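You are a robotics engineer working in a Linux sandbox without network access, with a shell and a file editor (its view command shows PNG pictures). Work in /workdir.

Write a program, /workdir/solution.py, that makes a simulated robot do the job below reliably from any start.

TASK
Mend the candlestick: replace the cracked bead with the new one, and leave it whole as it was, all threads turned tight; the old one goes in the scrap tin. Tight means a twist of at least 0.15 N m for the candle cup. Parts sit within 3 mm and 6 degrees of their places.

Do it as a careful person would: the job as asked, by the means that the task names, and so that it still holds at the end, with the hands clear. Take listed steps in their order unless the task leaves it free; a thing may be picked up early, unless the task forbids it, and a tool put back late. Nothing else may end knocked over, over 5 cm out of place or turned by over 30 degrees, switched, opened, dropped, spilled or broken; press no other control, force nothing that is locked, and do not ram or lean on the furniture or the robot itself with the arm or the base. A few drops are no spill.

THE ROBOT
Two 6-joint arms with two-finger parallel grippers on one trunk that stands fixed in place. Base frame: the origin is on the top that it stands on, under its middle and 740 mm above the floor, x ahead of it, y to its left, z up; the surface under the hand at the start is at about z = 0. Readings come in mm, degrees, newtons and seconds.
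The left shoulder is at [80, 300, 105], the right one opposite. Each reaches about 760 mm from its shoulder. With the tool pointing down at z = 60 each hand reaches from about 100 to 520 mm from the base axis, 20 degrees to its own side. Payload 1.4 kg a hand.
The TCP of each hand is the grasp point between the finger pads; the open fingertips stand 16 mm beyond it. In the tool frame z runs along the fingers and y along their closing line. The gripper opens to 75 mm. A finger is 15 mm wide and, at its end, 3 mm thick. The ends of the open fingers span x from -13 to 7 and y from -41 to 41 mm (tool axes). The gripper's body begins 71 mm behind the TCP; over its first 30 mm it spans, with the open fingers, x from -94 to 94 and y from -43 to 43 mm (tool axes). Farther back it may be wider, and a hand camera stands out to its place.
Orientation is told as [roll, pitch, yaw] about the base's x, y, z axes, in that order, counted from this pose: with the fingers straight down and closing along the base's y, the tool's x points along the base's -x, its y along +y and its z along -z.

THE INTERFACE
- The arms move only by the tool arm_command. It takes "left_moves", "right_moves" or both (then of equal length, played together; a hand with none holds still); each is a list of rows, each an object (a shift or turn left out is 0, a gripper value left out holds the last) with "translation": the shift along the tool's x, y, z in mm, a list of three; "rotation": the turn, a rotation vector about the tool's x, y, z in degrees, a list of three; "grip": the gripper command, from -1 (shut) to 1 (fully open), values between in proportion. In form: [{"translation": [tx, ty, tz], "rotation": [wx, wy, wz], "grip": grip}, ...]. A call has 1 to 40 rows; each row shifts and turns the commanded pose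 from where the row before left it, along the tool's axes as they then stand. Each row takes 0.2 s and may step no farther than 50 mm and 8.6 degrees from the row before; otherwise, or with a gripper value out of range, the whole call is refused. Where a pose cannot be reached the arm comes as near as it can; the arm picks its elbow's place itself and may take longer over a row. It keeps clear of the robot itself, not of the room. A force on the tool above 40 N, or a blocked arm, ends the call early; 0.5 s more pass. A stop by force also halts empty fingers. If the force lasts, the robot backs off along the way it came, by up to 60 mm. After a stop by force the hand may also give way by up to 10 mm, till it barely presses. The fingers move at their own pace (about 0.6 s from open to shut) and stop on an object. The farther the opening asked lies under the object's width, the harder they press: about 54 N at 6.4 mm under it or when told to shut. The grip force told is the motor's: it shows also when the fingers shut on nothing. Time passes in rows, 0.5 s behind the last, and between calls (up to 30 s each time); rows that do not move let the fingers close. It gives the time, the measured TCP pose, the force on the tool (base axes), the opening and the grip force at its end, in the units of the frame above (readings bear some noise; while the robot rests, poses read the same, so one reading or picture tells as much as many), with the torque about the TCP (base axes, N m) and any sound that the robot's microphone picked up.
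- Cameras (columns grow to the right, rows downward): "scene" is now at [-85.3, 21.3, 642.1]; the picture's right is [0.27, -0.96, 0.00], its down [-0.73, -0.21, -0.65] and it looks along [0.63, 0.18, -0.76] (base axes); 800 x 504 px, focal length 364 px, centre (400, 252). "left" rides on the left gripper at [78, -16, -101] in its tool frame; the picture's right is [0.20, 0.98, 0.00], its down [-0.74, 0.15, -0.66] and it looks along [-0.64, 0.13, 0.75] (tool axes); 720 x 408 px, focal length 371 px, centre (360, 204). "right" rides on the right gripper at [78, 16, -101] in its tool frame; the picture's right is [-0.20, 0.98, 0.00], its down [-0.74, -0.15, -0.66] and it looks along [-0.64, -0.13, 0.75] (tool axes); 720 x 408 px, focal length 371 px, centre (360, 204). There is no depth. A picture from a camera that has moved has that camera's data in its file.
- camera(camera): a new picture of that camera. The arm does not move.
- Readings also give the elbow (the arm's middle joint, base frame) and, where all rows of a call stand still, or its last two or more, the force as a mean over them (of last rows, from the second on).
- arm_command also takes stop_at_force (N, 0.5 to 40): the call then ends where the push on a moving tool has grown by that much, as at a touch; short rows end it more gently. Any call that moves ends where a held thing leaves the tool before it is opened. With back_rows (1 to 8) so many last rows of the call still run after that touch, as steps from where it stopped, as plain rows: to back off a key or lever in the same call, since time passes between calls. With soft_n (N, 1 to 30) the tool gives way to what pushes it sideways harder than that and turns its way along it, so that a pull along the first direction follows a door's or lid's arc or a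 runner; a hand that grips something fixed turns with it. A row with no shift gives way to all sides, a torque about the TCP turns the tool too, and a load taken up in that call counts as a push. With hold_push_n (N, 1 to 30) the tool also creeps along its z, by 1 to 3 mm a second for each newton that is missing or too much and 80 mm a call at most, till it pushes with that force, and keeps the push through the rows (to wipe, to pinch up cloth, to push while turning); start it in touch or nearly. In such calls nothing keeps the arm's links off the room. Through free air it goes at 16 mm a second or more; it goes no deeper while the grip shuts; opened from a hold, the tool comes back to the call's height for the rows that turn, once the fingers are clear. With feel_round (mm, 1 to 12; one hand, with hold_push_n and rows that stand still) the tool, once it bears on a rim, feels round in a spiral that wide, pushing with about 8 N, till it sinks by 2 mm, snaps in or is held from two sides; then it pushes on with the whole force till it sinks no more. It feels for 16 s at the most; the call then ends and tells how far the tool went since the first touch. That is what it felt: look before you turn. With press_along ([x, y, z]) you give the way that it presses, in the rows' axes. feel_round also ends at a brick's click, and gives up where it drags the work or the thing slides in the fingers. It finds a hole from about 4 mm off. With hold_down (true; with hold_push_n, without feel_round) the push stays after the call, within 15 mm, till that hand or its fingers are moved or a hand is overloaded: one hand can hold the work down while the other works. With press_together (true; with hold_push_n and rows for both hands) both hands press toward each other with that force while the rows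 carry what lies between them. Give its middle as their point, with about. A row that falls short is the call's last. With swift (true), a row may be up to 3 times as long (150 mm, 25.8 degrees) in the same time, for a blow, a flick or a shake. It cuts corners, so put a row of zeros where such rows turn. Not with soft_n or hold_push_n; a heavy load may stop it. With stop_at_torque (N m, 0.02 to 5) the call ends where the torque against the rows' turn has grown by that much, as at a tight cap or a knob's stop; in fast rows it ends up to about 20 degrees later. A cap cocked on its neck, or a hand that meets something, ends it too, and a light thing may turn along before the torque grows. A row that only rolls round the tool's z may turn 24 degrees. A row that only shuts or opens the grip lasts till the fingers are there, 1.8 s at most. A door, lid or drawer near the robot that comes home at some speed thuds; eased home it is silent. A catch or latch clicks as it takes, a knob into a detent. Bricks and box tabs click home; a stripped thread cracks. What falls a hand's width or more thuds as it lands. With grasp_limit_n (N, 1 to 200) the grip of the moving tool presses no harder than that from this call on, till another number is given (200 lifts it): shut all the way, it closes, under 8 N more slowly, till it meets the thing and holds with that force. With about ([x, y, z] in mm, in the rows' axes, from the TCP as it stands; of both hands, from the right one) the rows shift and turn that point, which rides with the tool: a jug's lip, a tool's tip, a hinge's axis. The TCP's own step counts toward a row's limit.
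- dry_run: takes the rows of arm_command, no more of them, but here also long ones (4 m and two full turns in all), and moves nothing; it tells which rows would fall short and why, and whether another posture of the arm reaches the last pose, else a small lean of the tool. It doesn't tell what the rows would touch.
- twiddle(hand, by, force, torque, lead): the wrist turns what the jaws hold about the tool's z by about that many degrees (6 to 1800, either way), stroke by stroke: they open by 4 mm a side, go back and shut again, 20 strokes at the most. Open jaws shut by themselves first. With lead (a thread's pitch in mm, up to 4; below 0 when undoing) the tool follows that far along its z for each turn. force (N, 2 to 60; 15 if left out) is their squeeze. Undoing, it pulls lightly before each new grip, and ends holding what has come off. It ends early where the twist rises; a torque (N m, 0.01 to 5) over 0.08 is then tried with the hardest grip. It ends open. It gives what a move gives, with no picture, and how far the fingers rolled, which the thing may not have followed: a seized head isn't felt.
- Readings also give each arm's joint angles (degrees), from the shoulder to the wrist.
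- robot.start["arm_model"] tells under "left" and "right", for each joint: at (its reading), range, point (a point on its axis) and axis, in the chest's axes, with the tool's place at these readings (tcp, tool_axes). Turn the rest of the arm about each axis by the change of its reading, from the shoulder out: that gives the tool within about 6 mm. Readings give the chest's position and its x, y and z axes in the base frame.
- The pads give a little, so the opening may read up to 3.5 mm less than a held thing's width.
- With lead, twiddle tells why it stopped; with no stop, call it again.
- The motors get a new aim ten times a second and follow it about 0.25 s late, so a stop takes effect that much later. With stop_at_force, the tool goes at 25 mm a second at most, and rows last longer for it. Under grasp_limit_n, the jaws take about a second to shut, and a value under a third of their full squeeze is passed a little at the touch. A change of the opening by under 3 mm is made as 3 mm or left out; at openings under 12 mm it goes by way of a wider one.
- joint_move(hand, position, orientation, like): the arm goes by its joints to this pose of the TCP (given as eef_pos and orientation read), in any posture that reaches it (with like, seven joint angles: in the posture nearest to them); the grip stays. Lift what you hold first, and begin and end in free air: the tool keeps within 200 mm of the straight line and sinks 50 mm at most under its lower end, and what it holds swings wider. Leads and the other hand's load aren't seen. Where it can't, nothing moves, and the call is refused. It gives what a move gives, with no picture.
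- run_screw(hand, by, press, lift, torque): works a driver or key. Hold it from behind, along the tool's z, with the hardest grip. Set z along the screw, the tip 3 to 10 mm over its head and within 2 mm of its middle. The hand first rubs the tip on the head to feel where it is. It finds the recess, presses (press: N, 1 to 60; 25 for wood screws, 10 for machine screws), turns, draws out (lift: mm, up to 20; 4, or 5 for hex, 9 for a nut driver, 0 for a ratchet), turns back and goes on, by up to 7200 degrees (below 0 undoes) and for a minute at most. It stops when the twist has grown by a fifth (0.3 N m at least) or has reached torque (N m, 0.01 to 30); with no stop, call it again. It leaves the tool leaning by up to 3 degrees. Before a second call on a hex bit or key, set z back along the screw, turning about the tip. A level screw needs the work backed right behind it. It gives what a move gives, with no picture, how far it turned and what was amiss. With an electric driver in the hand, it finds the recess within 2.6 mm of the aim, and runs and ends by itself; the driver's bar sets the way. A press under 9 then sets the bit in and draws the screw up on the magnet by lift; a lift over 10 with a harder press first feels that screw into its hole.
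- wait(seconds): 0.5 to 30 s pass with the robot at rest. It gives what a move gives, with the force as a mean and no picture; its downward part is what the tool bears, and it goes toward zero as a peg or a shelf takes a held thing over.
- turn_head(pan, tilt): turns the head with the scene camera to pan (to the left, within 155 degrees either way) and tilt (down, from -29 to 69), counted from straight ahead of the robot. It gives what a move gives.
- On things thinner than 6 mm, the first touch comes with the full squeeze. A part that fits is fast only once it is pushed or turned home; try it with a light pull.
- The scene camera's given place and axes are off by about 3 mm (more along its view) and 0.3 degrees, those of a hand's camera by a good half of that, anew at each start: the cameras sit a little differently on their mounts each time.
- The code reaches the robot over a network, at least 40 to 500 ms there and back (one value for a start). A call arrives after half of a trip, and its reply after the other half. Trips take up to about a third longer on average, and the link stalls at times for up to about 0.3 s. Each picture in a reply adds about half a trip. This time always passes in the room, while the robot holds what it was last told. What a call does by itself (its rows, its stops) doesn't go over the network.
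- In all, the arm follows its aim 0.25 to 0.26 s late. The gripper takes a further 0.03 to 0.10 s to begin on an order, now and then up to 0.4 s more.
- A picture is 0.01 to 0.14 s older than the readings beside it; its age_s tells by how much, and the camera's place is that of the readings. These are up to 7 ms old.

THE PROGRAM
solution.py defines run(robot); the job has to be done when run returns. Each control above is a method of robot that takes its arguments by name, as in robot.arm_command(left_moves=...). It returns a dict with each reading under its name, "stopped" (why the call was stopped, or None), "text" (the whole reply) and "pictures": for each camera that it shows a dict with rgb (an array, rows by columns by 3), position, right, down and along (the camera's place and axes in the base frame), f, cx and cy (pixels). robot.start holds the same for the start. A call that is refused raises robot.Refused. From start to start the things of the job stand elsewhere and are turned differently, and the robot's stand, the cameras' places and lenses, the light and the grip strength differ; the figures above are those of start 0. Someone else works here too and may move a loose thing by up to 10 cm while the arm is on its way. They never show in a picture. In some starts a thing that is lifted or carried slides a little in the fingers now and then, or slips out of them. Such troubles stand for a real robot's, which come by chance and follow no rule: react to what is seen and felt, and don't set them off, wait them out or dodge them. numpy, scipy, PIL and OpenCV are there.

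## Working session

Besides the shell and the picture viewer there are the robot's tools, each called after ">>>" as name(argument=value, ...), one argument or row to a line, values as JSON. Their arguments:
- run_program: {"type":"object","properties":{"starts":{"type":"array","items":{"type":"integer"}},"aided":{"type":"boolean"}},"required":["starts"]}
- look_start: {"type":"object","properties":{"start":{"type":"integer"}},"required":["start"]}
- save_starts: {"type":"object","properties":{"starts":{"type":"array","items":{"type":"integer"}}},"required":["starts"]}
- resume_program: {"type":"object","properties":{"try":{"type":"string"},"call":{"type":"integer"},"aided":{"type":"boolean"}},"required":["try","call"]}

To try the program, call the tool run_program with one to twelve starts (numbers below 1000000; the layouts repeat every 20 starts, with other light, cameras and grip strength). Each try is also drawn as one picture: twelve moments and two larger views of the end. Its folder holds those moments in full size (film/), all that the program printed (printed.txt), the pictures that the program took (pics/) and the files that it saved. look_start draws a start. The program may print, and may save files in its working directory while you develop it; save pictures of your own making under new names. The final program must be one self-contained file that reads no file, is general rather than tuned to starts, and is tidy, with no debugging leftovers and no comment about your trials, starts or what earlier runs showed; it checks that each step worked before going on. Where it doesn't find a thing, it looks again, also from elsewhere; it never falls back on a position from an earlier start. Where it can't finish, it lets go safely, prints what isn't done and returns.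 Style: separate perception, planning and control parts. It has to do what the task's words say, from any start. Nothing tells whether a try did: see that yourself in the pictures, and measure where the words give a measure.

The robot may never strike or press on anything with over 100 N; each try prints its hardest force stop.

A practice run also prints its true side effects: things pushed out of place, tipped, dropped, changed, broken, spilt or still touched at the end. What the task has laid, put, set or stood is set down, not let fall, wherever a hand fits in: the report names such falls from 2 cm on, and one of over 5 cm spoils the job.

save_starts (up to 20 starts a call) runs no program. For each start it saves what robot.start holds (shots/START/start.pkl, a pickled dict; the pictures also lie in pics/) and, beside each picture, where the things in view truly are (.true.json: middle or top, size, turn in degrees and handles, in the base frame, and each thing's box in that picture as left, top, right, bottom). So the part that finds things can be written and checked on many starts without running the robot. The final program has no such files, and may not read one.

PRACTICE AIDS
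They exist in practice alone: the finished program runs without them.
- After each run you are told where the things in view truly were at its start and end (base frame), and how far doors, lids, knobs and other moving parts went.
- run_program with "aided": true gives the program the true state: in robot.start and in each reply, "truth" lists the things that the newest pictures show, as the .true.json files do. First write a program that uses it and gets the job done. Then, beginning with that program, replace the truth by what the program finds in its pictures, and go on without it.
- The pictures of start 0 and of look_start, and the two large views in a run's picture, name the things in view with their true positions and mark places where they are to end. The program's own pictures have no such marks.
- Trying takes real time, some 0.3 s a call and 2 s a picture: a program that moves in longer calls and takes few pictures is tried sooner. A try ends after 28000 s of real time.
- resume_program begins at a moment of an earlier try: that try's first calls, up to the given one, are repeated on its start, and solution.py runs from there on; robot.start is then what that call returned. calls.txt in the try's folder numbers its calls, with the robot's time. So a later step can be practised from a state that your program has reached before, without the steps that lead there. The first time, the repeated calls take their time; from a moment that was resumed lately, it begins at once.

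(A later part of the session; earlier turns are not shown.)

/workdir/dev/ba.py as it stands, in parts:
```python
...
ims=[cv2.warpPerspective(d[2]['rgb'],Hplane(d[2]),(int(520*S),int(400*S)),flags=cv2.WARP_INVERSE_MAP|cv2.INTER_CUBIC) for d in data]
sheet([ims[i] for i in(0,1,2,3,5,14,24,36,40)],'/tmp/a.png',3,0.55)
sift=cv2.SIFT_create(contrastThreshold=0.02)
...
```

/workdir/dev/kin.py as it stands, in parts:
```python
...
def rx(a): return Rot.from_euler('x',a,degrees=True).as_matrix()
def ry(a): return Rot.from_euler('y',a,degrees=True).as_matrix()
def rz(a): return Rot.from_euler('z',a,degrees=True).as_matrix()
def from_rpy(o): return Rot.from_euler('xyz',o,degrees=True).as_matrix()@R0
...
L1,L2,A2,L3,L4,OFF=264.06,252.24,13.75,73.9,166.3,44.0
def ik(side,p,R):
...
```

```bash
cd /workdir/dev; cat > fitm.py <<'EOF'
import numpy as np, pickle, sys
from scipy.optimize import least_squares
from kin import *
np.set_printoptions(suppress=True,linewidth=200,precision=2)
def chain(side,q):
    s=1 if side=='left' else -1
    R=rz(-s*q[0]); o=np.array([60,300*s,105.]); ax=[np.array([0,0,-s*1.])]; pt=[o]
    y=R[:,1]; p=o+R@[20,0,0]; ax+=[y]; pt+=[p]
    p=p+R@ry(q[1])@[0,0,L1]; ax+=[y]; pt+=[p]
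    p=p+R@ry(q[1]+q[2]-A2)@[0,0,L2]; ax+=[y]; pt+=[p]
    B=R@ry(q[1]+q[2]+q[3]); p=p+B@[0,0,L3]; ax+=[-s*B[:,0]]; pt+=[p]
    B=B@rx(-s*(q[4]-90)); ax+=[-s*B[:,2]]; pt+=[p]
    B=B@rz(-s*q[5])
    return p+B@[OFF,0,L4],B,np.array(ax),np.array(pt)
def grav(side,q):
    p,B,ax,pt=chain(side,q)
    ms=[(1,1.47,(pt[1]+pt[2])/2),(2,.98,(pt[2]+pt[3])/2),(3,.47,(pt[3]+pt[4])/2),(4,.4,pt[4]+B[:,2]*20),(5,.75,pt[4]+B[:,2]*80)]
    t=np.zeros(6)
    for k,m,c in ms:
        for j in range(k+1): t[j]+=ax[j]@np.cross((c-pt[j])/1000,[0,0,-9.81*m])
    return t
if __name__=='__main__':
  for run in('004_start0','004_start20','004_start4'):
    out=pickle.load(open(f'/tmp/pose_{run}.pkl','rb'))
    for side in('right','left'):
        D=[o for o in out if o[0]==side and o[7]>80]
        qs=[ik(side,o[2],o[3]) for o in D]; gs=[grav(side,q) for q in qs]
        def tq(o,q):
            p,B,ax,pt=chain(side,q); F=np.array(o[1][side+'_wrist_force']); T=np.array(o[1][side+'_wrist_torque'])
            return np.array([a@(np.cross((p-c)/1000,F)+T) for a,c in zip(ax,pt)])
        ts=[tq(o,q) for o,q in zip(D,qs)]
        for name,use in(('off+cam+world',(1,1,1,0,0,0)),('+links',(1,1,1,0,1,0)),('+sag',(1,1,1,1,0,0)),('+sag+links',(1,1,1,1,1,0))):
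            def res(x,raw=False):
                r=[]
                for o,q,g,t in zip(D,qs,gs,ts):
                    p,B,ax,pt=chain(side,q+x[:6]+use[3]*x[18:24]*g)
                    if use[4]:
                        p=p+x[24]*(pt[2]-pt[1])/L1+x[25]*(pt[3]-pt[2])/L2+x[26]*(pt[4]-pt[3])/L3
                    p=p+B@x[6:9]; B=B@Rot.from_rotvec(x[9:12],degrees=True).as_matrix()
                    W=Rot.from_rotvec(x[15:18],degrees=True).as_matrix(); p=W@(p-pt[0])+pt[0]+x[12:15]; B=W@B
                    r.append(np.r_[o[4]-p,Rot.from_matrix(o[5]@B.T).as_rotvec(degrees=True)])
                r=np.array(r)
                if raw: return r
                return np.r_[(r/[.5,.5,.3,.1,.1,.1]).ravel(),x[:6]/4,x[6:9]/2,x[9:12]/2,x[12:15]/3,x[15:18]/.5,x[18:24]/.5,x[24:]/3]
            x=least_squares(res,np.zeros(27)).x
            print(run,side,name,'rms',res(x,True).std(0))
            if use[3]: print('     off',x[:6],'cam',x[6:12],'world',x[12:18],'sag',x[18:24],x[24:])
EOF
python3 fitm.py
```

```text
004_start0 right off+cam+world rms [0.48 0.54 0.3  0.06 0.08 0.12]
004_start0 right +links rms [0.46 0.52 0.21 0.06 0.08 0.12]
004_start0 right +sag rms [0.45 0.53 0.2  0.06 0.04 0.11]
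     off [ 0.97  0.07 -0.28  0.07  2.73 -0.28] cam [-0.23  0.38  2.37 -0.    0.08 -0.37] world [ 0.72  3.85  1.21  0.1  -0.56  0.02] sag [0.   0.05 0.11 0.16 0.49 0.  ] [0. 0. 0.]
004_start0 right +sag+links rms [0.45 0.51 0.17 0.05 0.04 0.11]
     off [ 0.96 -0.05 -0.15  0.14  2.7  -0.36] cam [-0.17  0.26  1.97 -0.    0.04 -0.29] world [ 0.14  3.5   0.93  0.01 -0.46  0.02] sag [-0.    0.05  0.07  0.24  0.35  0.  ] [0.69 0.66 1.46]
004_start0 left off+cam+world rms [0.44 0.57 0.23 0.07 0.07 0.14]
004_start0 left +links rms [0.39 0.57 0.18 0.07 0.06 0.14]
004_start0 left +sag rms [0.4  0.55 0.17 0.05 0.05 0.12]
     off [ 0.1  -0.17 -0.14 -2.94  0.73 -4.01] cam [-3.02  0.76  0.54  0.08 -0.22  0.42] world [-12.25  -2.53   2.99  -0.07  -0.03  -0.  ] sag [ 0.    0.05  0.09 -0.05  0.84  0.  ] [0. 0. 0.]
004_start0 left +sag+links rms [0.4  0.55 0.14 0.04 0.04 0.12]
     off [ 0.11 -0.43 -0.24 -2.8   0.74 -4.08] cam [-3.13  0.88  0.1   0.08 -0.26  0.34] world [-12.5   -2.5    2.86  -0.03   0.06  -0.  ] sag [-0.    0.06  0.09  0.06  0.77 -0.  ] [0.32 0.62 1.9 ]
004_start20 right off+cam+world rms [0.45 0.61 0.24 0.05 0.09 0.12]
004_start20 right +links rms [0.38 0.51 0.18 0.05 0.09 0.12]
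004_start20 right +sag rms [0.42 0.55 0.22 0.05 0.06 0.12]
     off [ 0.9   0.04  0.68  0.07  2.62 -0.98] cam [ 0.14 -0.55  1.4  -0.05  0.02  0.18] world [ 4.62  2.52  1.6  -0.17 -0.65  0.01] sag [ 0.    0.03 -0.1   0.27  0.28  0.  ] [0. 0. 0.]
004_start20 right +sag+links rms [0.38 0.49 0.16 0.04 0.04 0.11]
     off [ 0.91  0.04  0.19 -0.06  2.7  -0.87] cam [-0.18 -0.39  1.15 -0.12  0.09  0.08] world [ 5.47  3.08  3.37 -0.07 -0.79  0.01] sag [-0.    0.04  0.02  0.23  0.37  0.  ] [-1.38 -1.47 -0.12]
004_start20 left off+cam+world rms [0.38 0.6  0.17 0.06 0.07 0.14]
004_start20 left +links rms [0.36 0.59 0.17 0.07 0.07 0.14]
004_start20 left +sag rms [0.39 0.6  0.13 0.04 0.04 0.12]
     off [ 0.12 -0.43  0.1  -3.    0.8  -3.88] cam [ 0.22  0.48 -0.94 -0.01 -0.15  0.61] world [-8.07 -7.7   1.42 -0.22 -0.14 -0.  ] sag [-0.    0.05  0.04  0.14  0.66  0.  ] [0. 0. 0.]
004_start20 left +sag+links rms [0.35 0.57 0.12 0.04 0.04 0.12]
     off [ 0.12 -0.34 -0.22 -3.05  0.81 -3.75] cam [ 0.22  0.28 -1.45  0.02 -0.11  0.72] world [-7.08 -7.82  3.77 -0.24 -0.23 -0.  ] sag [0.   0.05 0.1  0.14 0.7  0.  ] [-1.5  -1.72  0.58]
004_start4 right off+cam+world rms [0.42 0.49 0.18 0.06 0.08 0.1 ]
004_start4 right +links rms [0.41 0.48 0.17 0.06 0.08 0.1 ]
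004_start4 right +sag rms [0.42 0.47 0.21 0.03 0.05 0.1 ]
     off [ 0.31 -0.35  0.   -1.52  0.13  1.18] cam [-0.18 -0.87 -0.66  0.08  0.13  0.96] world [-6.18 -5.87 -1.65 -0.25 -0.06  0.  ] sag [-0.    0.03 -0.01  0.12  0.33  0.  ] [0. 0. 0.]
004_start4 right +sag+links rms [0.39 0.46 0.15 0.03 0.05 0.1 ]
     off [ 0.34 -0.46  0.3  -1.88  0.16  1.27] cam [-0.43 -0.74 -1.03  0.07  0.16  0.89] world [-5.42 -5.61  1.5  -0.19 -0.15  0.01] sag [ 0.    0.05  0.04  0.06  0.38 -0.  ] [-1.7  -1.25 -0.26]
004_start4 left off+cam+world rms [0.36 0.67 0.2  0.07 0.06 0.16]
004_start4 left +links rms [0.38 0.64 0.19 0.06 0.06 0.16]
004_start4 left +sag rms [0.37 0.68 0.16 0.05 0.06 0.13]
     off [-0.1   0.74  0.82  5.87 -0.13  0.23] cam [ 0.98  0.57 -0.77 -0.11 -0.07 -0.5 ] world [21.11 -5.11 -6.2   0.14 -0.89  0.  ] sag [ 0.    0.03 -0.05  0.31  0.97  0.  ] [0. 0. 0.]
004_start4 left +sag+links rms [0.37 0.65 0.16 0.05 0.06 0.13]
     off [-0.09  0.6   0.69  5.88 -0.11  0.32] cam [ 0.95  0.43 -1.44 -0.1  -0.06 -0.41] world [21.71 -5.18 -4.09  0.15 -0.9   0.  ] sag [-0.    0.04 -0.03  0.39  0.96 -0.  ] [-1.42 -0.62  1.43]
```

```bash
cd /workdir/dev; cat > fitm2.py <<'EOF'
from fitm import *
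import matplotlib; matplotlib.use('Agg'); import matplotlib.pyplot as plt
runs=('004_start0','004_start20','004_start4')
S=[]
for ri,run in enumerate(runs):
    out=pickle.load(open(f'/tmp/pose_{run}.pkl','rb'))
    for si,side in enumerate(('right','left')):
        for o in out:
            if o[0]!=side or o[7]<80: continue
            q=ik(side,o[2],o[3]); p,B,ax,pt=chain(side,q); F=np.array(o[1][side+'_wrist_force']); T=np.array(o[1][side+'_wrist_torque'])
            S.append((ri,ri*2+si,side,o,q,grav(side,q),np.array([a@(np.cross((p-c)/1000,F)+T) for a,c in zip(ax,pt)])))
def res(x,raw=False):
    A=x[:90].reshape(6,15); W=x[90:99].reshape(3,3); sag=x[99:105]; bl=x[105:111]; r=[];e=[]
    for ri,ai,side,o,q,g,t in S:
        a=A[ai]
        p,B,ax,pt=chain(side,q+a[:6]+sag*g+bl*np.tanh(g/.03)*[0,0,0,1,1,1])
        p=p+B@a[6:9]; B=B@Rot.from_rotvec(a[9:12],degrees=True).as_matrix()
        Wm=Rot.from_rotvec(W[ri],degrees=True).as_matrix(); p=Wm@(p+a[12:15]); B=Wm@B
        d=np.r_[o[4]-p,Rot.from_matrix(o[5]@B.T).as_rotvec()*100]
        J=np.array([np.r_[np.cross(u,p-c),u*100] for u,c in zip(ax,pt)]).T*np.pi/180
        C=J@np.diag(np.array([.12,.02,.02,.02,.1,.05])**2)@J.T+np.diag([.1,.1,.1,.03,.03,.03])**2
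        r.append(np.linalg.solve(np.linalg.cholesky(C),d)); e.append(np.linalg.solve(J,d))
    if raw: return np.array(r),np.array(e)
    return np.r_[np.ravel(r),(A/([2,2,2,5,5,5]+[2]*3+[.3]*3+[20]*3)).ravel(),W.ravel()/.3,sag/1,bl/.3]
x=least_squares(res,np.zeros(111),max_nfev=6).x
r,e=res(x,True); print(r.std(0),e.std(0)); print(x[:90].reshape(6,15)); print(x[90:99],'sag',np.round(x[99:105],3),'bl',x[105:])
fig,ax=plt.subplots(2,6,figsize=(16,6))
for j in range(6):
    ax[0,j].scatter([s[5][j] for s in S],e[:,j],c=[s[1] for s in S],s=6); ax[1,j].scatter([s[6][j] for s in S],e[:,j],c=[s[1] for s in S],s=6)
plt.tight_layout(); plt.savefig('/tmp/a.png',dpi=85)
EOF
time python3 fitm2.py
```

```text
Traceback (most recent call last):
  File "/workdir/dev/fitm2.py", line 2, in <module>
    import matplotlib; matplotlib.use('Agg'); import matplotlib.pyplot as plt
    ^^^^^^^^^^^^^^^^^
ModuleNotFoundError: No module named 'matplotlib'

real	0m0.702s
user	0m0.753s
sys	0m0.100s
```

View /tmp/a.png

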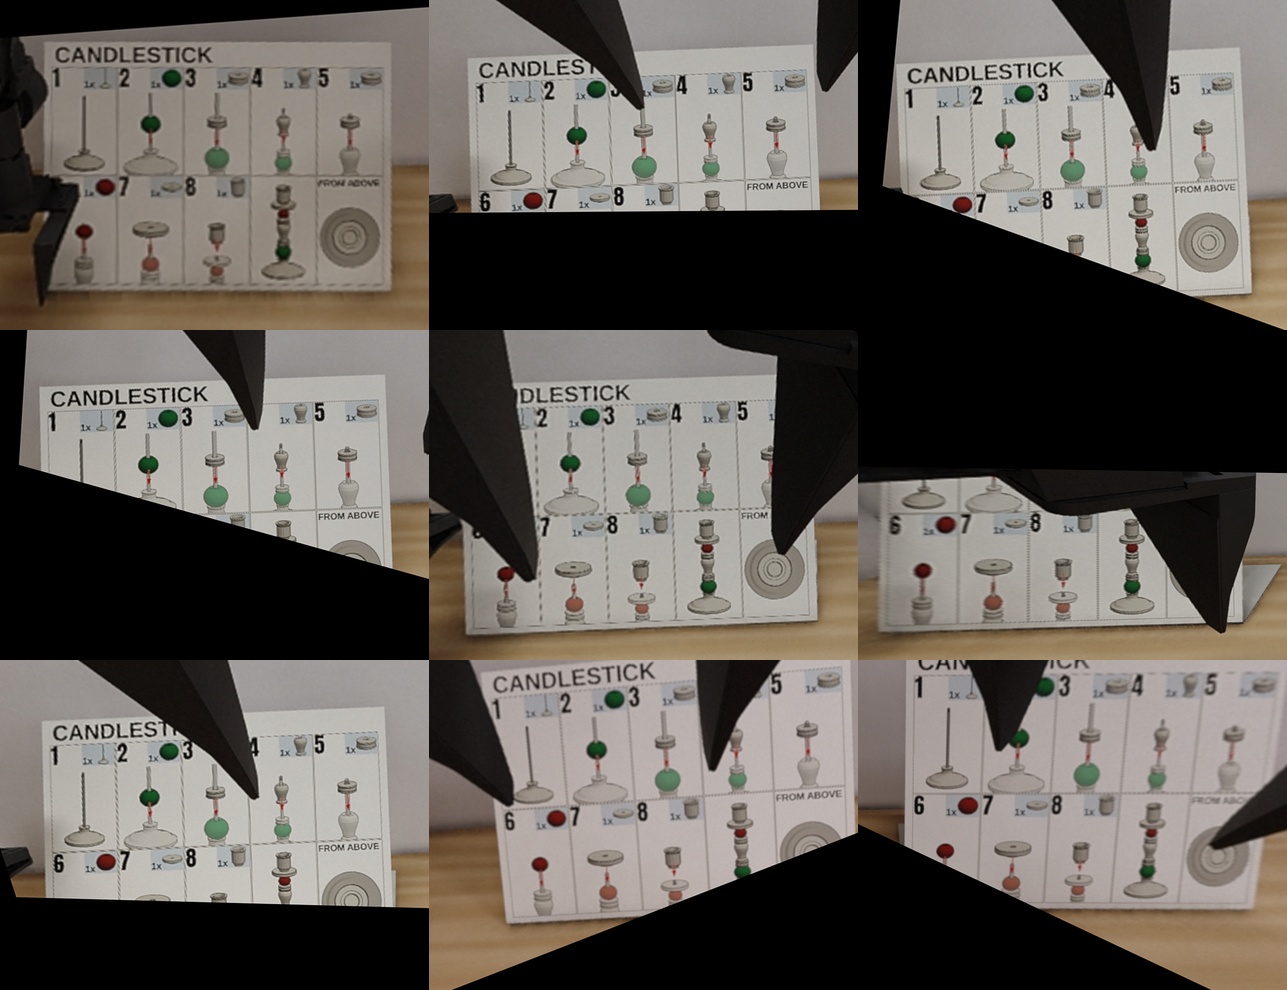

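```bash
cd /workdir/dev; cat > plot.py <<'EOF'
import numpy as np, cv2
COL=[(200,0,0),(0,140,0),(0,0,220),(200,120,0),(160,0,160),(0,150,150),(0,0,0),(120,120,120)]
def panel(x,y,c=None,title='',w=260,h=200,line=False):
    x=np.asarray(x,float);y=np.asarray(y,float); im=np.full((h,w,3),255,np.uint8)
    x0,x1,y0,y1=np.nanmin(x),np.nanmax(x)+1e-9,np.nanmin(y),np.nanmax(y)+1e-9
    X=lambda v:int(8+(v-x0)/(x1-x0)*(w-16)); Y=lambda v:int(h-16-(v-y0)/(y1-y0)*(h-34))
    if x0<0<x1: cv2.line(im,(X(0),0),(X(0),h),(220,220,220))
    if y0<0<y1: cv2.line(im,(0,Y(0)),(w,Y(0)),(220,220,220))
    for i in range(len(x)):
        if not np.isfinite(x[i]+y[i]): continue
        col=COL[0 if c is None else int(c[i])%8]
        cv2.circle(im,(X(x[i]),Y(y[i])),2,col,-1)
        if line and i and (c is None or c[i]==c[i-1]) and np.isfinite(y[i-1]): cv2.line(im,(X(x[i-1]),Y(y[i-1])),(X(x[i]),Y(y[i])),col,1,cv2.LINE_AA)
    cv2.putText(im,f'{title} y[{y0:.2f},{y1:.2f}]',(3,12),0,.4,(0,0,0),1,cv2.LINE_AA); cv2.putText(im,f'x[{x0:.2f},{x1:.2f}]',(3,h-3),0,.4,(0,0,0),1,cv2.LINE_AA)
    cv2.rectangle(im,(0,0),(w-1,h-1),(0,0,0)); return im
def save(rows,f='/tmp/a.png'): cv2.imwrite(f,np.vstack([np.hstack(r) for r in rows]))
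EOF
sed -i '/matplotlib/d;/^fig,ax/,$d' fitm2.py; cat >> fitm2.py <<'EOF'
from plot import *
c=[s[1] for s in S]
save([[panel([s[k][j] for s in S],e[:,j],c,f'j{j} vs '+('grav' if k==5 else 'fric')) for j in range(6)] for k in(5,6)])
EOF
time python3 fitm2.py
```

```text
[1.15 1.46 1.46 1.19 1.54 1.17] [0.16 0.06 0.09 0.07 0.1  0.06]
[[-0.16 -0.11  0.27  0.06  2.66 -0.63 -0.13  0.93  1.73  0.    0.07 -0.16 -3.73  2.99  0.43]
 [ 1.1   0.08  0.12 -3.01  0.6  -3.98 -2.51  0.82  1.93  0.08 -0.09  0.35 -6.23 -2.76  3.32]
 [ 0.08 -0.19 -0.1   0.35  2.77 -0.83 -0.34 -0.92  1.82 -0.02 -0.08  0.   -0.27  1.41  0.15]
 [ 1.   -0.23  0.21 -2.98  0.72 -4.06  0.02  0.53  0.3  -0.02 -0.09  0.38 -3.63 -8.34  2.7 ]
 [ 2.43  0.24 -0.09 -1.55  0.12  1.75 -0.4  -1.45 -0.01  0.02  0.18  0.33  6.01 -3.18 -1.58]
 [-2.26  0.64  0.2   6.12  0.01  0.5   0.62  1.24 -0.56 -0.15 -0.04 -0.18  9.39 -2.59 -8.06]]
[-0.05 -0.34  0.99 -0.22 -0.32  0.89  0.11 -0.61 -2.22] sag [-0.    0.04  0.01  0.24  0.65  0.  ] bl [ 0.   -0.   -0.   -0.11  0.    0.  ]
real	1m10.533s
user	1m11.038s
sys	0m0.108s
```

View /tmp/a.png

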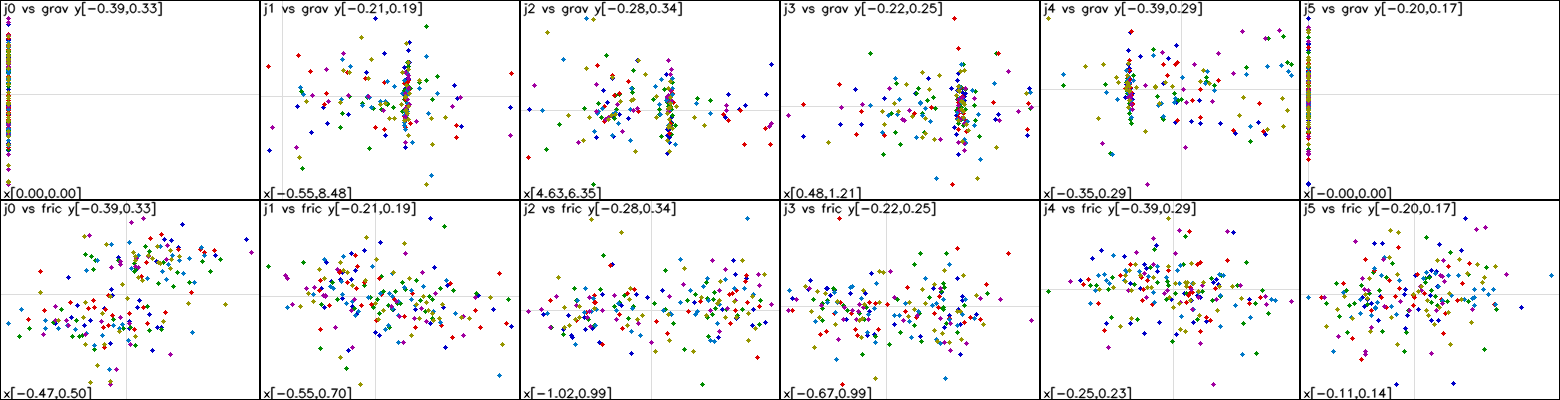

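```bash
cd /workdir/dev; python3 - <<'EOF'
import pickle
from kin import *
np.set_printoptions(suppress=True,linewidth=200,precision=3)
for s in (0,1,2,3,7,11):
    d=pickle.load(open(f'../shots/{s}/start.pkl','rb'))
    for side in('left','right'):
        p=d['pictures'][side]; R=from_rpy(d[side+'_orientation'])
        print(s,side,R.T@(p['position']-d[side+'_eef_pos']),R.T@p['along'],p['f'],p['rgb'].shape,d['arm_model'][side]['point'][0])
EOF
mkdir -p src; cat > src/10_geometry.py <<'EOF'
import itertools
from dataclasses import dataclass

import cv2
import numpy as np
from scipy import ndimage, sparse
from scipy.spatial.transform import Rotation

# ======================================================================================
# Geometry: poses are 4 x 4 matrices, lengths are in mm and angles in degrees.
# ======================================================================================

UP = np.array([0.0, 0.0, 1.0])
FINGERS_DOWN = np.diag([-1.0, 1.0, -1.0])


def rot(axis, angle):
    """Rotation matrix about the x (0), y (1) or z (2) axis."""
    c, s = np.cos(np.radians(angle)), np.sin(np.radians(angle))
    i, j = (axis + 1) % 3, (axis + 2) % 3
    matrix = np.eye(3)
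    matrix[i, i], matrix[i, j], matrix[j, i], matrix[j, j] = c, -s, s, c
    return matrix


def from_rotvec(vector):
    return Rotation.from_rotvec(vector, degrees=True).as_matrix()


def to_rotvec(matrix):
    return Rotation.from_matrix(matrix).as_rotvec(degrees=True)


def make_pose(position, axes=None):
    pose = np.eye(4)
    pose[:3, 3] = position
    if axes is not None:
        pose[:3, :3] = axes
    return pose


def inverse(pose):
    return make_pose(-pose[:3, :3].T @ pose[:3, 3], pose[:3, :3].T)


def apply(pose, points):
    return np.asarray(points, float) @ pose[:3, :3].T + pose[:3, 3]


def shifted(pose, shift):
    return make_pose(pose[:3, 3] + shift, pose[:3, :3])


def unit(vector):
    return vector / np.linalg.norm(vector, axis=-1, keepdims=True)


def heading_of(vector):
    return np.degrees(np.arctan2(vector[1], vector[0]))


def ahead(heading):
    """Level unit vector with this heading."""
    return rot(2, heading)[:, 0]


def at_height(point, z):
    return np.array([point[0], point[1], z], float)


def leaning(heading, lean):
    """Tool axes with level jaws, the fingers leaning from straight down toward the heading."""
    return rot(2, heading) @ rot(1, -lean) @ FINGERS_DOWN


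def blend(first, last, step, turn):
    """Poses on the straight way from first (left out) to last, step mm and turn degrees apart."""
    shift = last[:3, 3] - first[:3, 3]
    vector = to_rotvec(last[:3, :3] @ first[:3, :3].T)
    count = int(np.ceil(max(np.linalg.norm(shift) / step, np.linalg.norm(vector) / turn, 1e-6)))
    return [make_pose(first[:3, 3] + shift * t, from_rotvec(vector * t) @ first[:3, :3])
            for t in np.arange(1, count + 1) / count]


def read_tool_pose(reply, side):
    turn = Rotation.from_euler("xyz", reply[side + "_orientation"], degrees=True).as_matrix()
    return make_pose(reply[side + "_eef_pos"], turn @ FINGERS_DOWN)


def read_camera_pose(picture):
    axes = np.array([picture["right"], picture["down"], picture["along"]]).T
    return make_pose(picture["position"], Rotation.from_matrix(axes).as_matrix())


class Kinematics:
    """One arm's chain, with the errors that lie between its motor readings and the true hand."""

    SHOULDER_OFFSET, UPPER_ARM, FOREARM, FOREARM_BEND, WRIST = 20.0, 264.06, 252.24, 13.75, 73.9
    TCP_FROM_WRIST = np.array([44.0, 0.0, 166.3])
    LINK_WEIGHTS = np.array([14.4, 9.6, 4.6, 11.3])            # N: upper arm, forearm, wrist, hand
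    SAG = np.array([0.0, 0.045, 0.05, 0.15, 0.65, 0.0])        # degrees for each N m on a joint

    def __init__(self, side, start):
        model = start["arm_model"][side]
        self.sign = 1.0 if side == "left" else -1.0
        self.base = at_height(model["point"][0], start["chest position"][2])
        self.limits = np.delete(np.array(model["range"], float), 2, axis=0)
        self.told_mount = inverse(read_tool_pose(start, side)) @ read_camera_pose(start["pictures"][side])
        self.mount = self.told_mount.copy()
        self.zero_errors = np.zeros(6)
        self.base_error = np.zeros(3)

    def chain(self, q):
        """The ideal tool pose at these joint angles, with each joint's axis and a point on it."""
        s = self.sign
        plane = rot(2, -s * q[0])
        shoulder = self.base + plane[:, 0] * self.SHOULDER_OFFSET
        elbow = shoulder + (plane @ rot(1, q[1]))[:, 2] * self.UPPER_ARM
        hinge = elbow + (plane @ rot(1, q[1] + q[2] - self.FOREARM_BEND))[:, 2] * self.FOREARM
        link = plane @ rot(1, q[1] + q[2] + q[3])
        wrist = hinge + link[:, 2] * self.WRIST
        tool = link @ rot(0, -s * (q[4] - 90)) @ rot(2, -s * q[5])
        axes = np.array([-s * UP, plane[:, 1], plane[:, 1], plane[:, 1], -s * link[:, 0], -s * tool[:, 2]])
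        points = np.array([self.base, shoulder, elbow, hinge, wrist, wrist])
        return make_pose(wrist + tool @ self.TCP_FROM_WRIST, tool), axes, points

    def solve(self, pose):
        """The ideal joint angles for a tool pose; the arm is stretched where it is too far."""
        x, y, z = pose[:3, 3] - pose[:3, :3] @ self.TCP_FROM_WRIST - self.base
        bearing = heading_of((x, y))
        tool = rot(2, -bearing) @ pose[:3, :3]
        swing = np.degrees(np.arcsin(np.clip(tool[1, 2], -1, 1)))
        pitch = (np.degrees(np.arctan2(tool[0, 2], tool[2, 2])) + 60) % 360 - 60
        out = np.hypot(x, y) - self.SHOULDER_OFFSET - self.WRIST * np.sin(np.radians(pitch))
        up = z - self.WRIST * np.cos(np.radians(pitch))
        a, b = self.UPPER_ARM, self.FOREARM
        bend = np.arccos(np.clip((out ** 2 + up ** 2 - a ** 2 - b ** 2) / (2 * a * b), -1, 1))
        shoulder = np.degrees(np.arctan2(out, up) - np.arctan2(b * np.sin(bend), a + b * np.cos(bend)))
        elbow = np.degrees(bend) + self.FOREARM_BEND
        roll = heading_of(((rot(1, pitch) @ rot(0, -swing)).T @ tool)[:, 0])
        s = self.sign
        return np.array([-s * bearing, shoulder, elbow, pitch - shoulder - elbow, 90 + s * swing, -s * roll])

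    def weight_torques(self, q):
        pose, axes, points = self.chain(q)
        centres = np.vstack([(points[1:4] + points[2:5]) / 2, points[4] + 60 * pose[:3, 2]])
        torques = np.zeros(6)
        for joint in range(1, 5):
            lever = self.LINK_WEIGHTS[joint - 1:] @ (centres[joint - 1:] - points[joint]) / 1000
            torques[joint] = axes[joint, 1] * lever[0] - axes[joint, 0] * lever[1]
        return torques

    def link_angles(self, motors):
        return motors + self.zero_errors + self.SAG * self.weight_torques(motors)

    def true_pose(self, motors):
        return shifted(self.chain(self.link_angles(motors))[0], self.base_error)

    def motors_for(self, true_pose):
        q = self.solve(shifted(true_pose, -self.base_error)) - self.zero_errors
        return q - self.SAG * self.weight_torques(q)

    def motors_at(self, picture):
        return self.solve(read_camera_pose(picture) @ inverse(self.told_mount))

    def slack(self, true_pose):
        """Degrees that the tightest joint has left at this pose; below 0 it is out of reach."""
        q = self.solve(shifted(true_pose, -self.base_error))
        stretch = q[2] - self.FOREARM_BEND - 15
        q -= self.zero_errors
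        return min((q - self.limits[:, 0]).min(), (self.limits[:, 1] - q).min(), stretch)


EOF
cat > src/20_calibration.py <<'EOF'
# ======================================================================================
# Perception, part 1: pictures, and the calibration of the arms on the printed leaflet.
# ======================================================================================


class View:
    """A picture together with the pose of the camera that took it."""

    def __init__(self, picture, pose=None):
        self.rgb = np.ascontiguousarray(picture["rgb"], np.uint8)
        self.pose = read_camera_pose(picture) if pose is None else pose
        self.focal = picture["f"]
        self.centre = np.array([picture["cx"], picture["cy"]]) - 0.5
        self.size = np.array(self.rgb.shape[1::-1])

    @property
    def origin(self):
        return self.pose[:3, 3]

    def project(self, points):
        local = apply(inverse(self.pose), points)
        return self.centre + self.focal * local[..., :2] / np.maximum(local[..., 2:], 1.0)

    def rays(self, pixels):
        flat = (np.asarray(pixels, float) - self.centre) / self.focal
        return np.concatenate([flat, np.ones_like(flat[..., :1])], axis=-1) @ self.pose[:3, :3].T

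    def on_level(self, pixels, z):
        rays = self.rays(pixels)
        return self.origin + rays * (z - self.origin[2]) / np.minimum(rays[..., 2:], -1e-3)

    def shows(self, pixels, margin=2):
        return np.all((pixels >= margin) & (pixels < self.size - margin), axis=-1)

    def homography(self, plane):
        """From the x, y of a plane, given as a pose whose axes may be scaled, to pixels."""
        lens = np.array([[self.focal, 0, self.centre[0]], [0, self.focal, self.centre[1]], [0, 0, 1]])
        return lens @ (inverse(self.pose) @ plane)[:3][:, [0, 1, 3]]


def map_points(homography, points):
    mapped = np.c_[points, np.ones(len(points))] @ homography.T
    return mapped[:, :2] / mapped[:, 2:]


class Calibration:
    """Bundle adjustment of both arms' errors on the print of the leaflet, which is flat.

    The leaflet's pose has x to its right, y down its face and z into it.
    """

    SCALE = 1.4                                   # px for each mm of a straightened picture
    PATCH, SEARCH = 12, 6
    PLAY = np.array([0.15, 0.03, 0.03, 0.04, 0.1, 0.05])
    ARM_PRIOR = np.array([3, 1, 1, 5, 5, 5] + [15, 15, 8] + [1.5] * 3 + [0.2] * 3, float)
    SCENE_PRIOR = np.array([3, 3, 3, 0.3, 0.3, 0.3])

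    def __init__(self, arms, scene_picture):
        self.arms = arms
        self.scene = View(scene_picture)
        self.told_scene = self.scene.pose.copy()
        self.shots = []
        self.play = np.zeros((0, 6))
        self.errors = {side: np.zeros(15) for side in arms}
        self.scene_error = np.zeros(6)
        face = rot(1, 30) @ np.array([[0, 0, 1], [-1, 0, 0], [0, -1, 0.0]])
        self.leaflet = make_pose([560, 60, 130], face)
        self.marks = np.zeros((0, 2))

    def add(self, side, picture):
        self.shots.append((side, self.arms[side].motors_at(picture), View(picture)))
        self.play = np.vstack([self.play, np.zeros(6)])
        self._pose_views()

    def views(self):
        return [view for _, _, view in self.shots] + [self.scene]

    def locate_leaflet(self):
        """A first fit, on features that the hands' pictures share with the scene picture."""
        half_size = np.array([520, 260])
        sift = cv2.SIFT_create(contrastThreshold=0.02)
        features = []
        for view in self.views():
            grey, usable, to_view = self._straighten(view, half_size, 1.0)
            keys, codes = sift.detectAndCompute(grey, usable)
            features.append((np.float32([key.pt for key in keys]), codes, to_view))
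        places, codes, to_scene = features.pop()
        sightings = []
        for index, (own_places, own_codes, to_view) in enumerate(features):
            if len(own_places) < 10 or len(places) < 10:
                continue
            pairs = np.array([(best.queryIdx, best.trainIdx) for best, second
                              in cv2.BFMatcher().knnMatch(codes, own_codes, 2)
                              if best.distance < 0.8 * second.distance])
            if len(pairs) < 12:
                continue
            _, agree = cv2.findHomography(places[pairs[:, 0]], own_places[pairs[:, 1]], cv2.RANSAC, 3.0)
            if agree is not None and agree.sum() >= 12:
                pairs = pairs[agree[:, 0] > 0]
                pixels = map_points(to_view, own_places[pairs[:, 1]])
                sightings += [(index, mark, *pixel) for mark, pixel in zip(pairs[:, 0], pixels)]
        if len({sighting[0] for sighting in sightings}) < 3:
            return False
        sightings = np.array(sightings)
        used, sightings[:, 1] = np.unique(sightings[:, 1].astype(int), return_inverse=True)
        in_scene = np.c_[np.full(len(used), len(self.shots)), np.arange(len(used)),
                         map_points(to_scene, places[used])]
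        self.marks = places[used].astype(float) - half_size
        self._adjust(np.vstack([sightings, in_scene]), noise=0.7, rounds=14)
        middle = np.percentile(self.marks, [3, 97], axis=0).mean(axis=0)
        self.leaflet = self.leaflet @ make_pose([*middle, 0])
        self.marks -= middle
        return True

    def refine(self):
        """A fine fit on patches of print; gives how many pictures of each hand agree with it."""
        half_size = np.array([230, 170])
        flats = [self._straighten(view, half_size, self.SCALE) for view in self.views()]
        details = [self._detail(grey) for grey, _, _ in flats]
        weights = np.array([usable for _, usable, _ in flats], np.float32)
        template = (np.array(details) * weights).sum(axis=0) / np.maximum(weights.sum(axis=0), 1)
        edge = self.PATCH + self.SEARCH
        inner = np.zeros(template.shape, np.uint8)
        inner[edge:-edge, edge:-edge] = weights.sum(axis=0)[edge:-edge, edge:-edge] >= 3
        corners = cv2.goodFeaturesToTrack(template, 180, 0.02, 14, mask=inner, blockSize=7)
        if corners is None:
            return {side: 0 for side in self.arms}
        corners = corners[:, 0].round().astype(int)
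        sightings = []
        for index, ((_, usable, to_view), detail) in enumerate(zip(flats, details)):
            for mark, corner in enumerate(corners):
                place = self._match_patch(template, detail, usable, corner)
                if place is not None:
                    sightings.append((index, mark, *map_points(to_view, place[None])[0]))
        sightings = np.array(sightings)
        self.marks = corners / self.SCALE - half_size
        misses = self._adjust(sightings, noise=0.2, rounds=6)
        counts = np.bincount(sightings[misses < 0.5, 0].astype(int), minlength=len(flats))
        return {side: sum(count >= 25 for count, shot in zip(counts, self.shots) if shot[0] == side)
                for side in self.arms}

    def scene_view(self, picture):
        """A scene picture, with the camera's place corrected as it was for the calibration."""
        return View(picture, read_camera_pose(picture) @ inverse(self.told_scene) @ self.scene.pose)

    def _straighten(self, view, half_size, scale):
        """The picture as seen square on the leaflet, where it is usable, and the way back."""
        plane = self.leaflet @ make_pose([*-half_size, 0], np.eye(3) / scale)
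        to_view, size = view.homography(plane), tuple(int(n) for n in 2 * half_size * scale)
        grey = cv2.warpPerspective(cv2.cvtColor(view.rgb, cv2.COLOR_RGB2GRAY), to_view, size,
                                   flags=cv2.WARP_INVERSE_MAP | cv2.INTER_CUBIC)
        block = np.ones((int(11 * scale),) * 2, np.uint8)
        dark = cv2.GaussianBlur(grey, (0, 0), 2) < 0.35 * np.percentile(view.rgb, 90)
        hidden = cv2.dilate(cv2.morphologyEx(dark.astype(np.uint8), cv2.MORPH_OPEN, block), block)
        return grey, 1 - hidden, to_view

    @staticmethod
    def _detail(grey):
        grey = grey.astype(np.float32) + 5
        return cv2.GaussianBlur(grey, (0, 0), 0.8) / cv2.GaussianBlur(grey, (0, 0), 6)

    def _match_patch(self, template, detail, usable, corner):
        (x, y), r, w = corner, self.PATCH, self.PATCH + self.SEARCH
        window = np.s_[y - w:y + w + 1, x - w:x + w + 1]
        if not usable[window].all():
            return None
        score = cv2.matchTemplate(detail[window], template[y - r:y + r + 1, x - r:x + r + 1],
                                  cv2.TM_CCOEFF_NORMED)
        row, column = np.unravel_index(score.argmax(), score.shape)
        if score[row, column] < 0.7 or not 0 < min(row, column) <= max(row, column) < 2 * self.SEARCH:
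            return None
        fine = [peak_shift(*score[row, column - 1:column + 2]), peak_shift(*score[row - 1:row + 2, column])]
        return corner + np.array([column, row]) - self.SEARCH + fine

    def _pose_views(self):
        """Sets each camera by the present estimate.

        Gives for each view the unknowns that it hangs on, and the shift and turn they give it.
        """
        first = {side: 15 * n for n, side in enumerate(self.arms)}
        for side, arm in self.arms.items():
            errors = self.errors[side]
            arm.zero_errors, arm.base_error = errors[:6], errors[6:9]
            arm.mount = arm.told_mount @ make_pose(errors[9:12], from_rotvec(errors[12:]))
        links = []
        for index, (side, motors, view) in enumerate(self.shots):
            arm = self.arms[side]
            tool, axes, points = arm.chain(arm.link_angles(motors) + self.play[index])
            view.pose = shifted(tool, arm.base_error) @ arm.mount
            turns = np.radians(axes)
            joints = np.c_[np.cross(turns, view.origin - arm.base_error - points), turns].T
            effect = np.hstack([joints, np.eye(6, 3), own_motion(view.pose), joints])
            links.append((np.r_[first[side] + np.arange(15), 36 + 6 * index + np.arange(6)], effect))
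        self.scene.pose = self.told_scene @ make_pose(self.scene_error[:3], from_rotvec(self.scene_error[3:]))
        return links + [(30 + np.arange(6), own_motion(self.scene.pose))]

    def _adjust(self, sightings, noise, rounds):
        """Gauss-Newton on rows of (view, mark, column, row); gives each row's miss in pixels."""
        priors = np.r_[self.ARM_PRIOR, self.ARM_PRIOR, self.SCENE_PRIOR, np.tile(self.PLAY, len(self.shots))]
        plane_at, marks_at = len(priors), len(priors) + 3
        stiffness = np.r_[priors ** -2.0, 1e-4, 1e-2, 1e-2, np.full(self.marks.size, 1e-4)]
        misses = np.zeros(len(sightings))
        for count in range(rounds):
            state = np.r_[np.concatenate(list(self.errors.values())), self.scene_error, self.play.ravel()]
            normal, slope = np.diag(stiffness), np.zeros(len(stiffness))
            slope[:plane_at] = state * stiffness[:plane_at]
            trust = noise * max(2.0, 4.0 ** (rounds / 2 - count))
            for index, (view, (columns, effect)) in enumerate(zip(self.views(), self._pose_views())):
                rows = np.flatnonzero(sightings[:, 0] == index)
                marks = sightings[rows, 1].astype(int)
                flat = self.marks[marks]
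                points = apply(self.leaflet, np.c_[flat, np.zeros(len(flat))])
                miss = view.project(points) - sightings[rows, 2:]
                misses[rows] = np.linalg.norm(miss, axis=1)
                by_point = pixel_slopes(view, points)
                by_camera = np.concatenate([-by_point, np.cross(by_point, (points - view.origin)[:, None])], 2)
                by_leaflet = by_point @ self.leaflet[:3, :3]
                lift = np.c_[np.ones(len(flat)), np.radians(flat[:, 1]), -np.radians(flat[:, 0])]
                values = np.concatenate([by_camera @ effect, by_leaflet[..., 2:] * lift[:, None],
                                         by_leaflet[..., :2]], axis=2)
                where = np.c_[np.tile(np.r_[columns, plane_at + np.arange(3)], (len(marks), 1)),
                              marks_at + 2 * marks, marks_at + 2 * marks + 1]
                root = 1 / noise / np.sqrt(1 + (misses[rows] / trust) ** 2)
                jacobian = sparse.csr_matrix(
                    ((values * root[:, None, None]).ravel(), np.repeat(where, 2, axis=0).ravel(),
                     np.arange(2 * len(marks) + 1) * where.shape[1]), shape=(2 * len(marks), len(slope)))
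                normal += (jacobian.T @ jacobian).toarray()
                slope += jacobian.T @ (miss * root[:, None]).ravel()
            step = -np.linalg.solve(normal, slope)
            state += step[:plane_at]
            self.errors = dict(zip(self.arms, state[:30].reshape(2, 15)))
            self.scene_error, self.play = state[30:36], state[36:].reshape(-1, 6)
            depth, *tilts = step[plane_at:marks_at]
            self.leaflet = self.leaflet @ make_pose([0, 0, depth], from_rotvec([*tilts, 0]))
            self.marks = self.marks + step[marks_at:].reshape(-1, 2)
        self._pose_views()
        return misses


def own_motion(pose):
    """Shift (mm) and turn (radians) in the base's axes for unit steps along a pose's own axes."""
    motion = np.zeros((6, 6))
    motion[:3, :3], motion[3:, 3:] = pose[:3, :3], np.radians(pose[:3, :3])
    return motion


def pixel_slopes(view, points):
    """How each point's pixel moves as the point moves: one 2 x 3 matrix a point."""
    local = apply(inverse(view.pose), points)
    slopes = np.zeros((len(local), 2, 3))
    slopes[:, 0, 0] = slopes[:, 1, 1] = 1
    slopes[:, :, 2] = -local[:, :2] / local[:, 2:]
    return view.focal / local[:, 2, None, None] * slopes @ view.pose[:3, :3].T


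def peak_shift(before, top, after):
    """Where the parabola through three evenly spaced values peaks, counted from the middle one."""
    return 0.5 * (before - after) / np.minimum(before - 2 * top + after, -1e-9)


EOF
cat > lib.py <<'EOF'
import glob,os
_d=os.path.dirname(os.path.abspath(__file__))
exec(compile(''.join(open(f).read() for f in sorted(glob.glob(_d+'/src/*.py'))),'solution_src','exec'))
import pickle,time,sys
np.set_printoptions(suppress=True,linewidth=200,precision=2)
EOF
cat > t_cal.py <<'EOF'
from lib import *
for run in('004_start0','004_start20','004_start4'):
    data,truth=pickle.load(open(f'../runs/{run}/log.pkl','rb'))
    st=data[0][1]; arms={s:Kinematics(s,st) for s in('left','right')}
    cal=Calibration(arms,st['pictures']['scene'])
    for s,r,p,tag in data[1:11]+data[35:45]: cal.add(s,p)
    t=time.time(); print(cal.locate_leaflet(),time.time()-t,cal.leaflet[:3,3],heading_of(cal.leaflet[:3,0]),len(cal.marks)); print(cal.errors)
    for k in range(2): print(cal.refine(),time.time()-t); 
    print(cal.errors,cal.scene_error,cal.leaflet[:3,3],cal.leaflet[2,:3])
    pred=[arms[s].true_pose(arms[s].motors_at(p))@arms[s].mount for s,r,p,tag in data[11:23]]
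    # held-out: free the play of extra views, keep the rest
    import copy
    cal2=copy.deepcopy(cal)
    for s,r,p,tag in data[11:23]+data[45:57]: cal2.add(s,p)
    cal2.refine();cal2.refine()
    G=cal.leaflet@inverse(cal2.leaflet)
    e=[]
    for (s,m,v),P in zip(cal2.shots[20:32],pred):
        a=v.pose@inverse(arms[s].mount); b=P@inverse(arms[s].mount)
        e.append(np.r_[a[:3,3]-b[:3,3],to_rotvec(a[:3,:3]@b[:3,:3].T)])
    print('held out',np.mean(e,0),np.std(e,0))
EOF
python3 t_cal.py
```

```text
0 left [  77.749  -15.497 -100.658] [-0.645  0.134  0.753] 370.6 (408, 720, 3) [60.0, 300.0, -40.9]
0 right [ 78.246  16.565 -99.741] [-0.645 -0.132  0.753] 370.6 (408, 720, 3) [60.0, -300.0, -40.9]
1 left [  77.245  -16.796 -100.845] [-0.642  0.134  0.755] 370.6 (408, 720, 3) [60.0, 300.0, -40.9]
1 right [  77.025   15.424 -100.009] [-0.642 -0.132  0.755] 370.6 (408, 720, 3) [60.0, -300.0, -40.9]
2 left [  77.309  -15.135 -100.46 ] [-0.643  0.133  0.755] 370.6 (408, 720, 3) [60.0, 300.0, -40.9]
2 right [ 77.396  16.928 -99.962] [-0.641 -0.134  0.756] 370.6 (408, 720, 3) [60.0, -300.0, -40.9]
3 left [  78.88   -16.059 -100.587] [-0.643  0.133  0.754] 370.6 (408, 720, 3) [60.0, 300.0, -40.9]
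3 right [ 78.659  15.462 -99.47 ] [-0.643 -0.133  0.754] 370.6 (408, 720, 3) [60.0, -300.0, -40.9]
7 left [  77.845  -16.895 -100.836] [-0.645  0.131  0.753] 370.6 (408, 720, 3) [60.0, 300.0, -40.9]
7 right [ 77.344  15.237 -99.645] [-0.643 -0.136  0.753] 370.6 (408, 720, 3) [60.0, -300.0, -40.9]
11 left [  78.807  -15.639 -100.489] [-0.643  0.133  0.754] 370.6 (408, 720, 3) [60.0, 300.0, -40.9]
11 right [ 78.937  16.034 -99.466] [-0.644 -0.134  0.753] 370.6 (408, 720, 3) [60.0, -300.0, -40.9]
True 12.636661529541016 [592.14  64.23 136.73] -85.88119654887126 821
{'left': array([  0.12,  -0.05,  -0.46,  -2.71,   0.75,  -4.34, -12.11,  -4.53,   1.01,   0.41,   1.05,   2.52,  -0.2 ,  -0.03,  -0.05]), 'right': array([ 1.01, -0.43,  0.2 ,  0.14,  2.73, -0.75,  1.97,  2.91, -0.55,  0.9 , -0.31,  0.59, -0.14,  0.02, -0.03])}
{'left': np.int64(10), 'right': np.int64(10)} 14.123070240020752
{'left': np.int64(10), 'right': np.int64(10)} 15.649790048599243
{'left': array([  0.23,  -0.07,  -0.31,  -2.82,   0.7 ,  -4.39, -12.22,  -1.89,   1.33,   0.24,   0.99,   2.65,  -0.18,  -0.03,  -0.04]), 'right': array([ 0.84, -0.23,  0.04,  0.08,  2.76, -0.72, -1.44,  4.93, -0.32,  0.85, -0.71,  1.7 , -0.13,  0.02, -0.02])} [ 0.27 -0.28  0.43 -0.16 -0.03  0.07] [591.64  64.18 137.02] [-0.04 -0.86 -0.51]
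held out [ 0.1   0.14  1.19 -0.02  0.1  -0.01] [0.39 0.44 0.08 0.11 0.05 0.1 ]
True 11.799315214157104 [593.62  71.19 134.65] -85.924916058959 729
{'left': array([ 0.07, -0.26,  0.21, -3.22,  0.76, -4.38, -9.21, -5.27,  0.4 ,  0.05, -0.3 , -0.47, -0.08, -0.05, -0.03]), 'right': array([ 0.88, -0.3 ,  0.03,  0.15,  2.74, -0.99,  4.23,  3.27, -1.38, -0.59, -0.74,  0.29, -0.06,  0.07,  0.09])}
{'left': np.int64(10), 'right': np.int64(10)} 13.329326391220093
{'left': np.int64(10), 'right': np.int64(10)} 14.837512969970703
{'left': array([ 0.19, -0.17,  0.12, -3.18,  0.72, -4.35, -8.17, -2.96,  1.09, -0.2 , -1.18, -0.69, -0.06, -0.04, -0.01]), 'right': array([ 0.79, -0.21,  0.1 , -0.  ,  2.76, -0.97,  3.04,  4.35, -0.76, -0.86, -1.15,  0.83, -0.06,  0.08,  0.11])} [ 0.08 -0.12  0.16 -0.36 -0.18  0.18] [594.31  71.25 134.24] [-0.04 -0.86 -0.51]
held out [ 0.81 -0.26  0.98  0.02  0.03  0.02] [0.22 0.45 0.14 0.11 0.05 0.1 ]
True 13.364874601364136 [561.79  74.88 128.77] -90.93339974119121 749
{'left': array([ 0.  ,  0.53, -0.08,  6.27,  0.03,  0.61, 18.93, -5.72, -7.18,  1.39, -0.4 , -1.69, -0.15,  0.1 ,  0.02]), 'right': array([ 0.21, -0.05, -0.09, -1.63,  0.19,  2.04, -8.76, -5.92, -0.61, -0.9 ,  1.02,  0.02,  0.21, -0.12, -0.05])}
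{'left': np.int64(10), 'right': np.int64(10)} 15.025147914886475
{'left': np.int64(10), 'right': np.int64(10)} 16.611404418945312
{'left': array([ 0.03,  0.74, -0.26,  6.28,  0.05,  0.63, 17.68, -4.77, -8.5 ,  1.31, -0.36, -1.53, -0.13,  0.09,  0.02]), 'right': array([ 0.16,  0.03, -0.03, -1.72,  0.15,  2.05, -9.7 , -5.94, -0.54, -1.11,  0.54,  0.02,  0.24, -0.1 , -0.02])} [-0.47 -0.36 -1.24 -0.48  0.05 -0.1 ] [562.37  74.86 128.43] [ 0.01 -0.86 -0.51]
held out [-0.55 -0.52 -0.63 -0.04  0.04 -0.01] [0.26 0.49 0.18 0.1  0.06 0.13]
```

```bash
cd /workdir/dev; cat > t_tip.py <<'EOF'
from lib import *
for s in list(range(8))+['004_start0','004_start20','004_start4']:
    d=pickle.load(open(f'../shots/{s}/start.pkl','rb')) if isinstance(s,int) else pickle.load(open(f'../runs/{s}/log.pkl','rb'))[0][0][1]
    o=[]
    for side in('left','right'):
        g=cv2.GaussianBlur(d['pictures'][side]['rgb'][...,0].astype(np.float32),(0,0),.7)
        k=Kinematics(side,d); v=View(d['pictures'][side],k.told_mount)
        for y in(-38.5,38.5):
            u=v.project([0,y,16]).round().astype(int)
            w=g[u[1]-25:u[1]+25,u[0]-25:u[0]+25]; W=cv2.resize(w,None,fx=8,fy=8,interpolation=cv2.INTER_CUBIC)
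            ys,xs=np.nonzero(W<(np.percentile(w,70)+w.min())/2); t=ys.min()
            p=np.array([xs[ys<t+24].mean(),t])/8+u-25
            o.append((p.round(1),(p-v.project([0,y,16])).round(1)))
    print(s,*[a for a,b in o],'|',*[b for a,b in o])
EOF
python3 t_tip.py
```

```text
0 [250.3 122.8] [466.3 161.4] [253.1 167.5] [465.9 129.4] | [ -3.7 -17.4] [ 12.4 -13.4] [ -8.3 -10.4] [  4.4 -14. ]
1 [250.3 129.6] [459.6 166.2] [254.3 164.6] [466.2 126.4] | [ -7.4 -11. ] [ 2.3 -8.9] [ -9.3 -11.1] [  1.4 -14.5]
2 [256.1 131.4] [465.2 168.5] [259.6 169. ] [473.6 130.6] | [ 2.9 -9.3] [11.3 -6.5] [-1.5 -8.5] [ 12.1 -12.1]
3 [253.1 126.4] [435.  153.6] [258.9 164.6] [466.3 127.5] | [ -2.5 -17.7] [-19.4 -24.4] [ -6.  -14.6] [  1.  -17.5]
4 [251.5 129.2] [458.2 166.1] [259.9 165. ] [469.4 126.8] | [ -2.5 -12. ] [ 4.9 -9.3] [ -2.  -13.9] [  7.4 -17.7]
5 [253.3 114. ] [469.8 164.5] [259.5 169.9] [464.7 133.2] | [ -1.4 -24.8] [14.9 -8.8] [-1.6 -6.5] [ 2.5 -8.4]
6 [260.2 131.1] [466.4 167.4] [256.4 161.5] [468.9 122.6] | [ 1.  -9.8] [ 7.6 -7.7] [ -8.2 -13.9] [  1.8 -17.6]
7 [252.6 128.8] [461.9 165.9] [260.8 166.6] [465.7 130.6] | [ -6.9 -12.2] [ 3.4 -9.6] [-4.8 -9.1] [ -1.4 -10.4]
004_start0 [250.3 122.8] [466.3 161.4] [253.1 167.5] [465.9 129.4] | [ -3.7 -17.4] [ 12.4 -13.4] [ -8.3 -10.4] [  4.4 -14. ]
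004_start20 [253.4 132.6] [463.1 169.2] [257.5 169.5] [468.8 131.9] | [  0.3 -10. ] [10.7 -7.8] [-4.6 -9.9] [  6.9 -13.4]
004_start4 [251.5 129.2] [458.2 166.1] [259.9 165. ] [469.4 126.8] | [ -2.5 -12. ] [ 4.9 -9.3] [ -2.  -13.9] [  7.4 -17.7]
```

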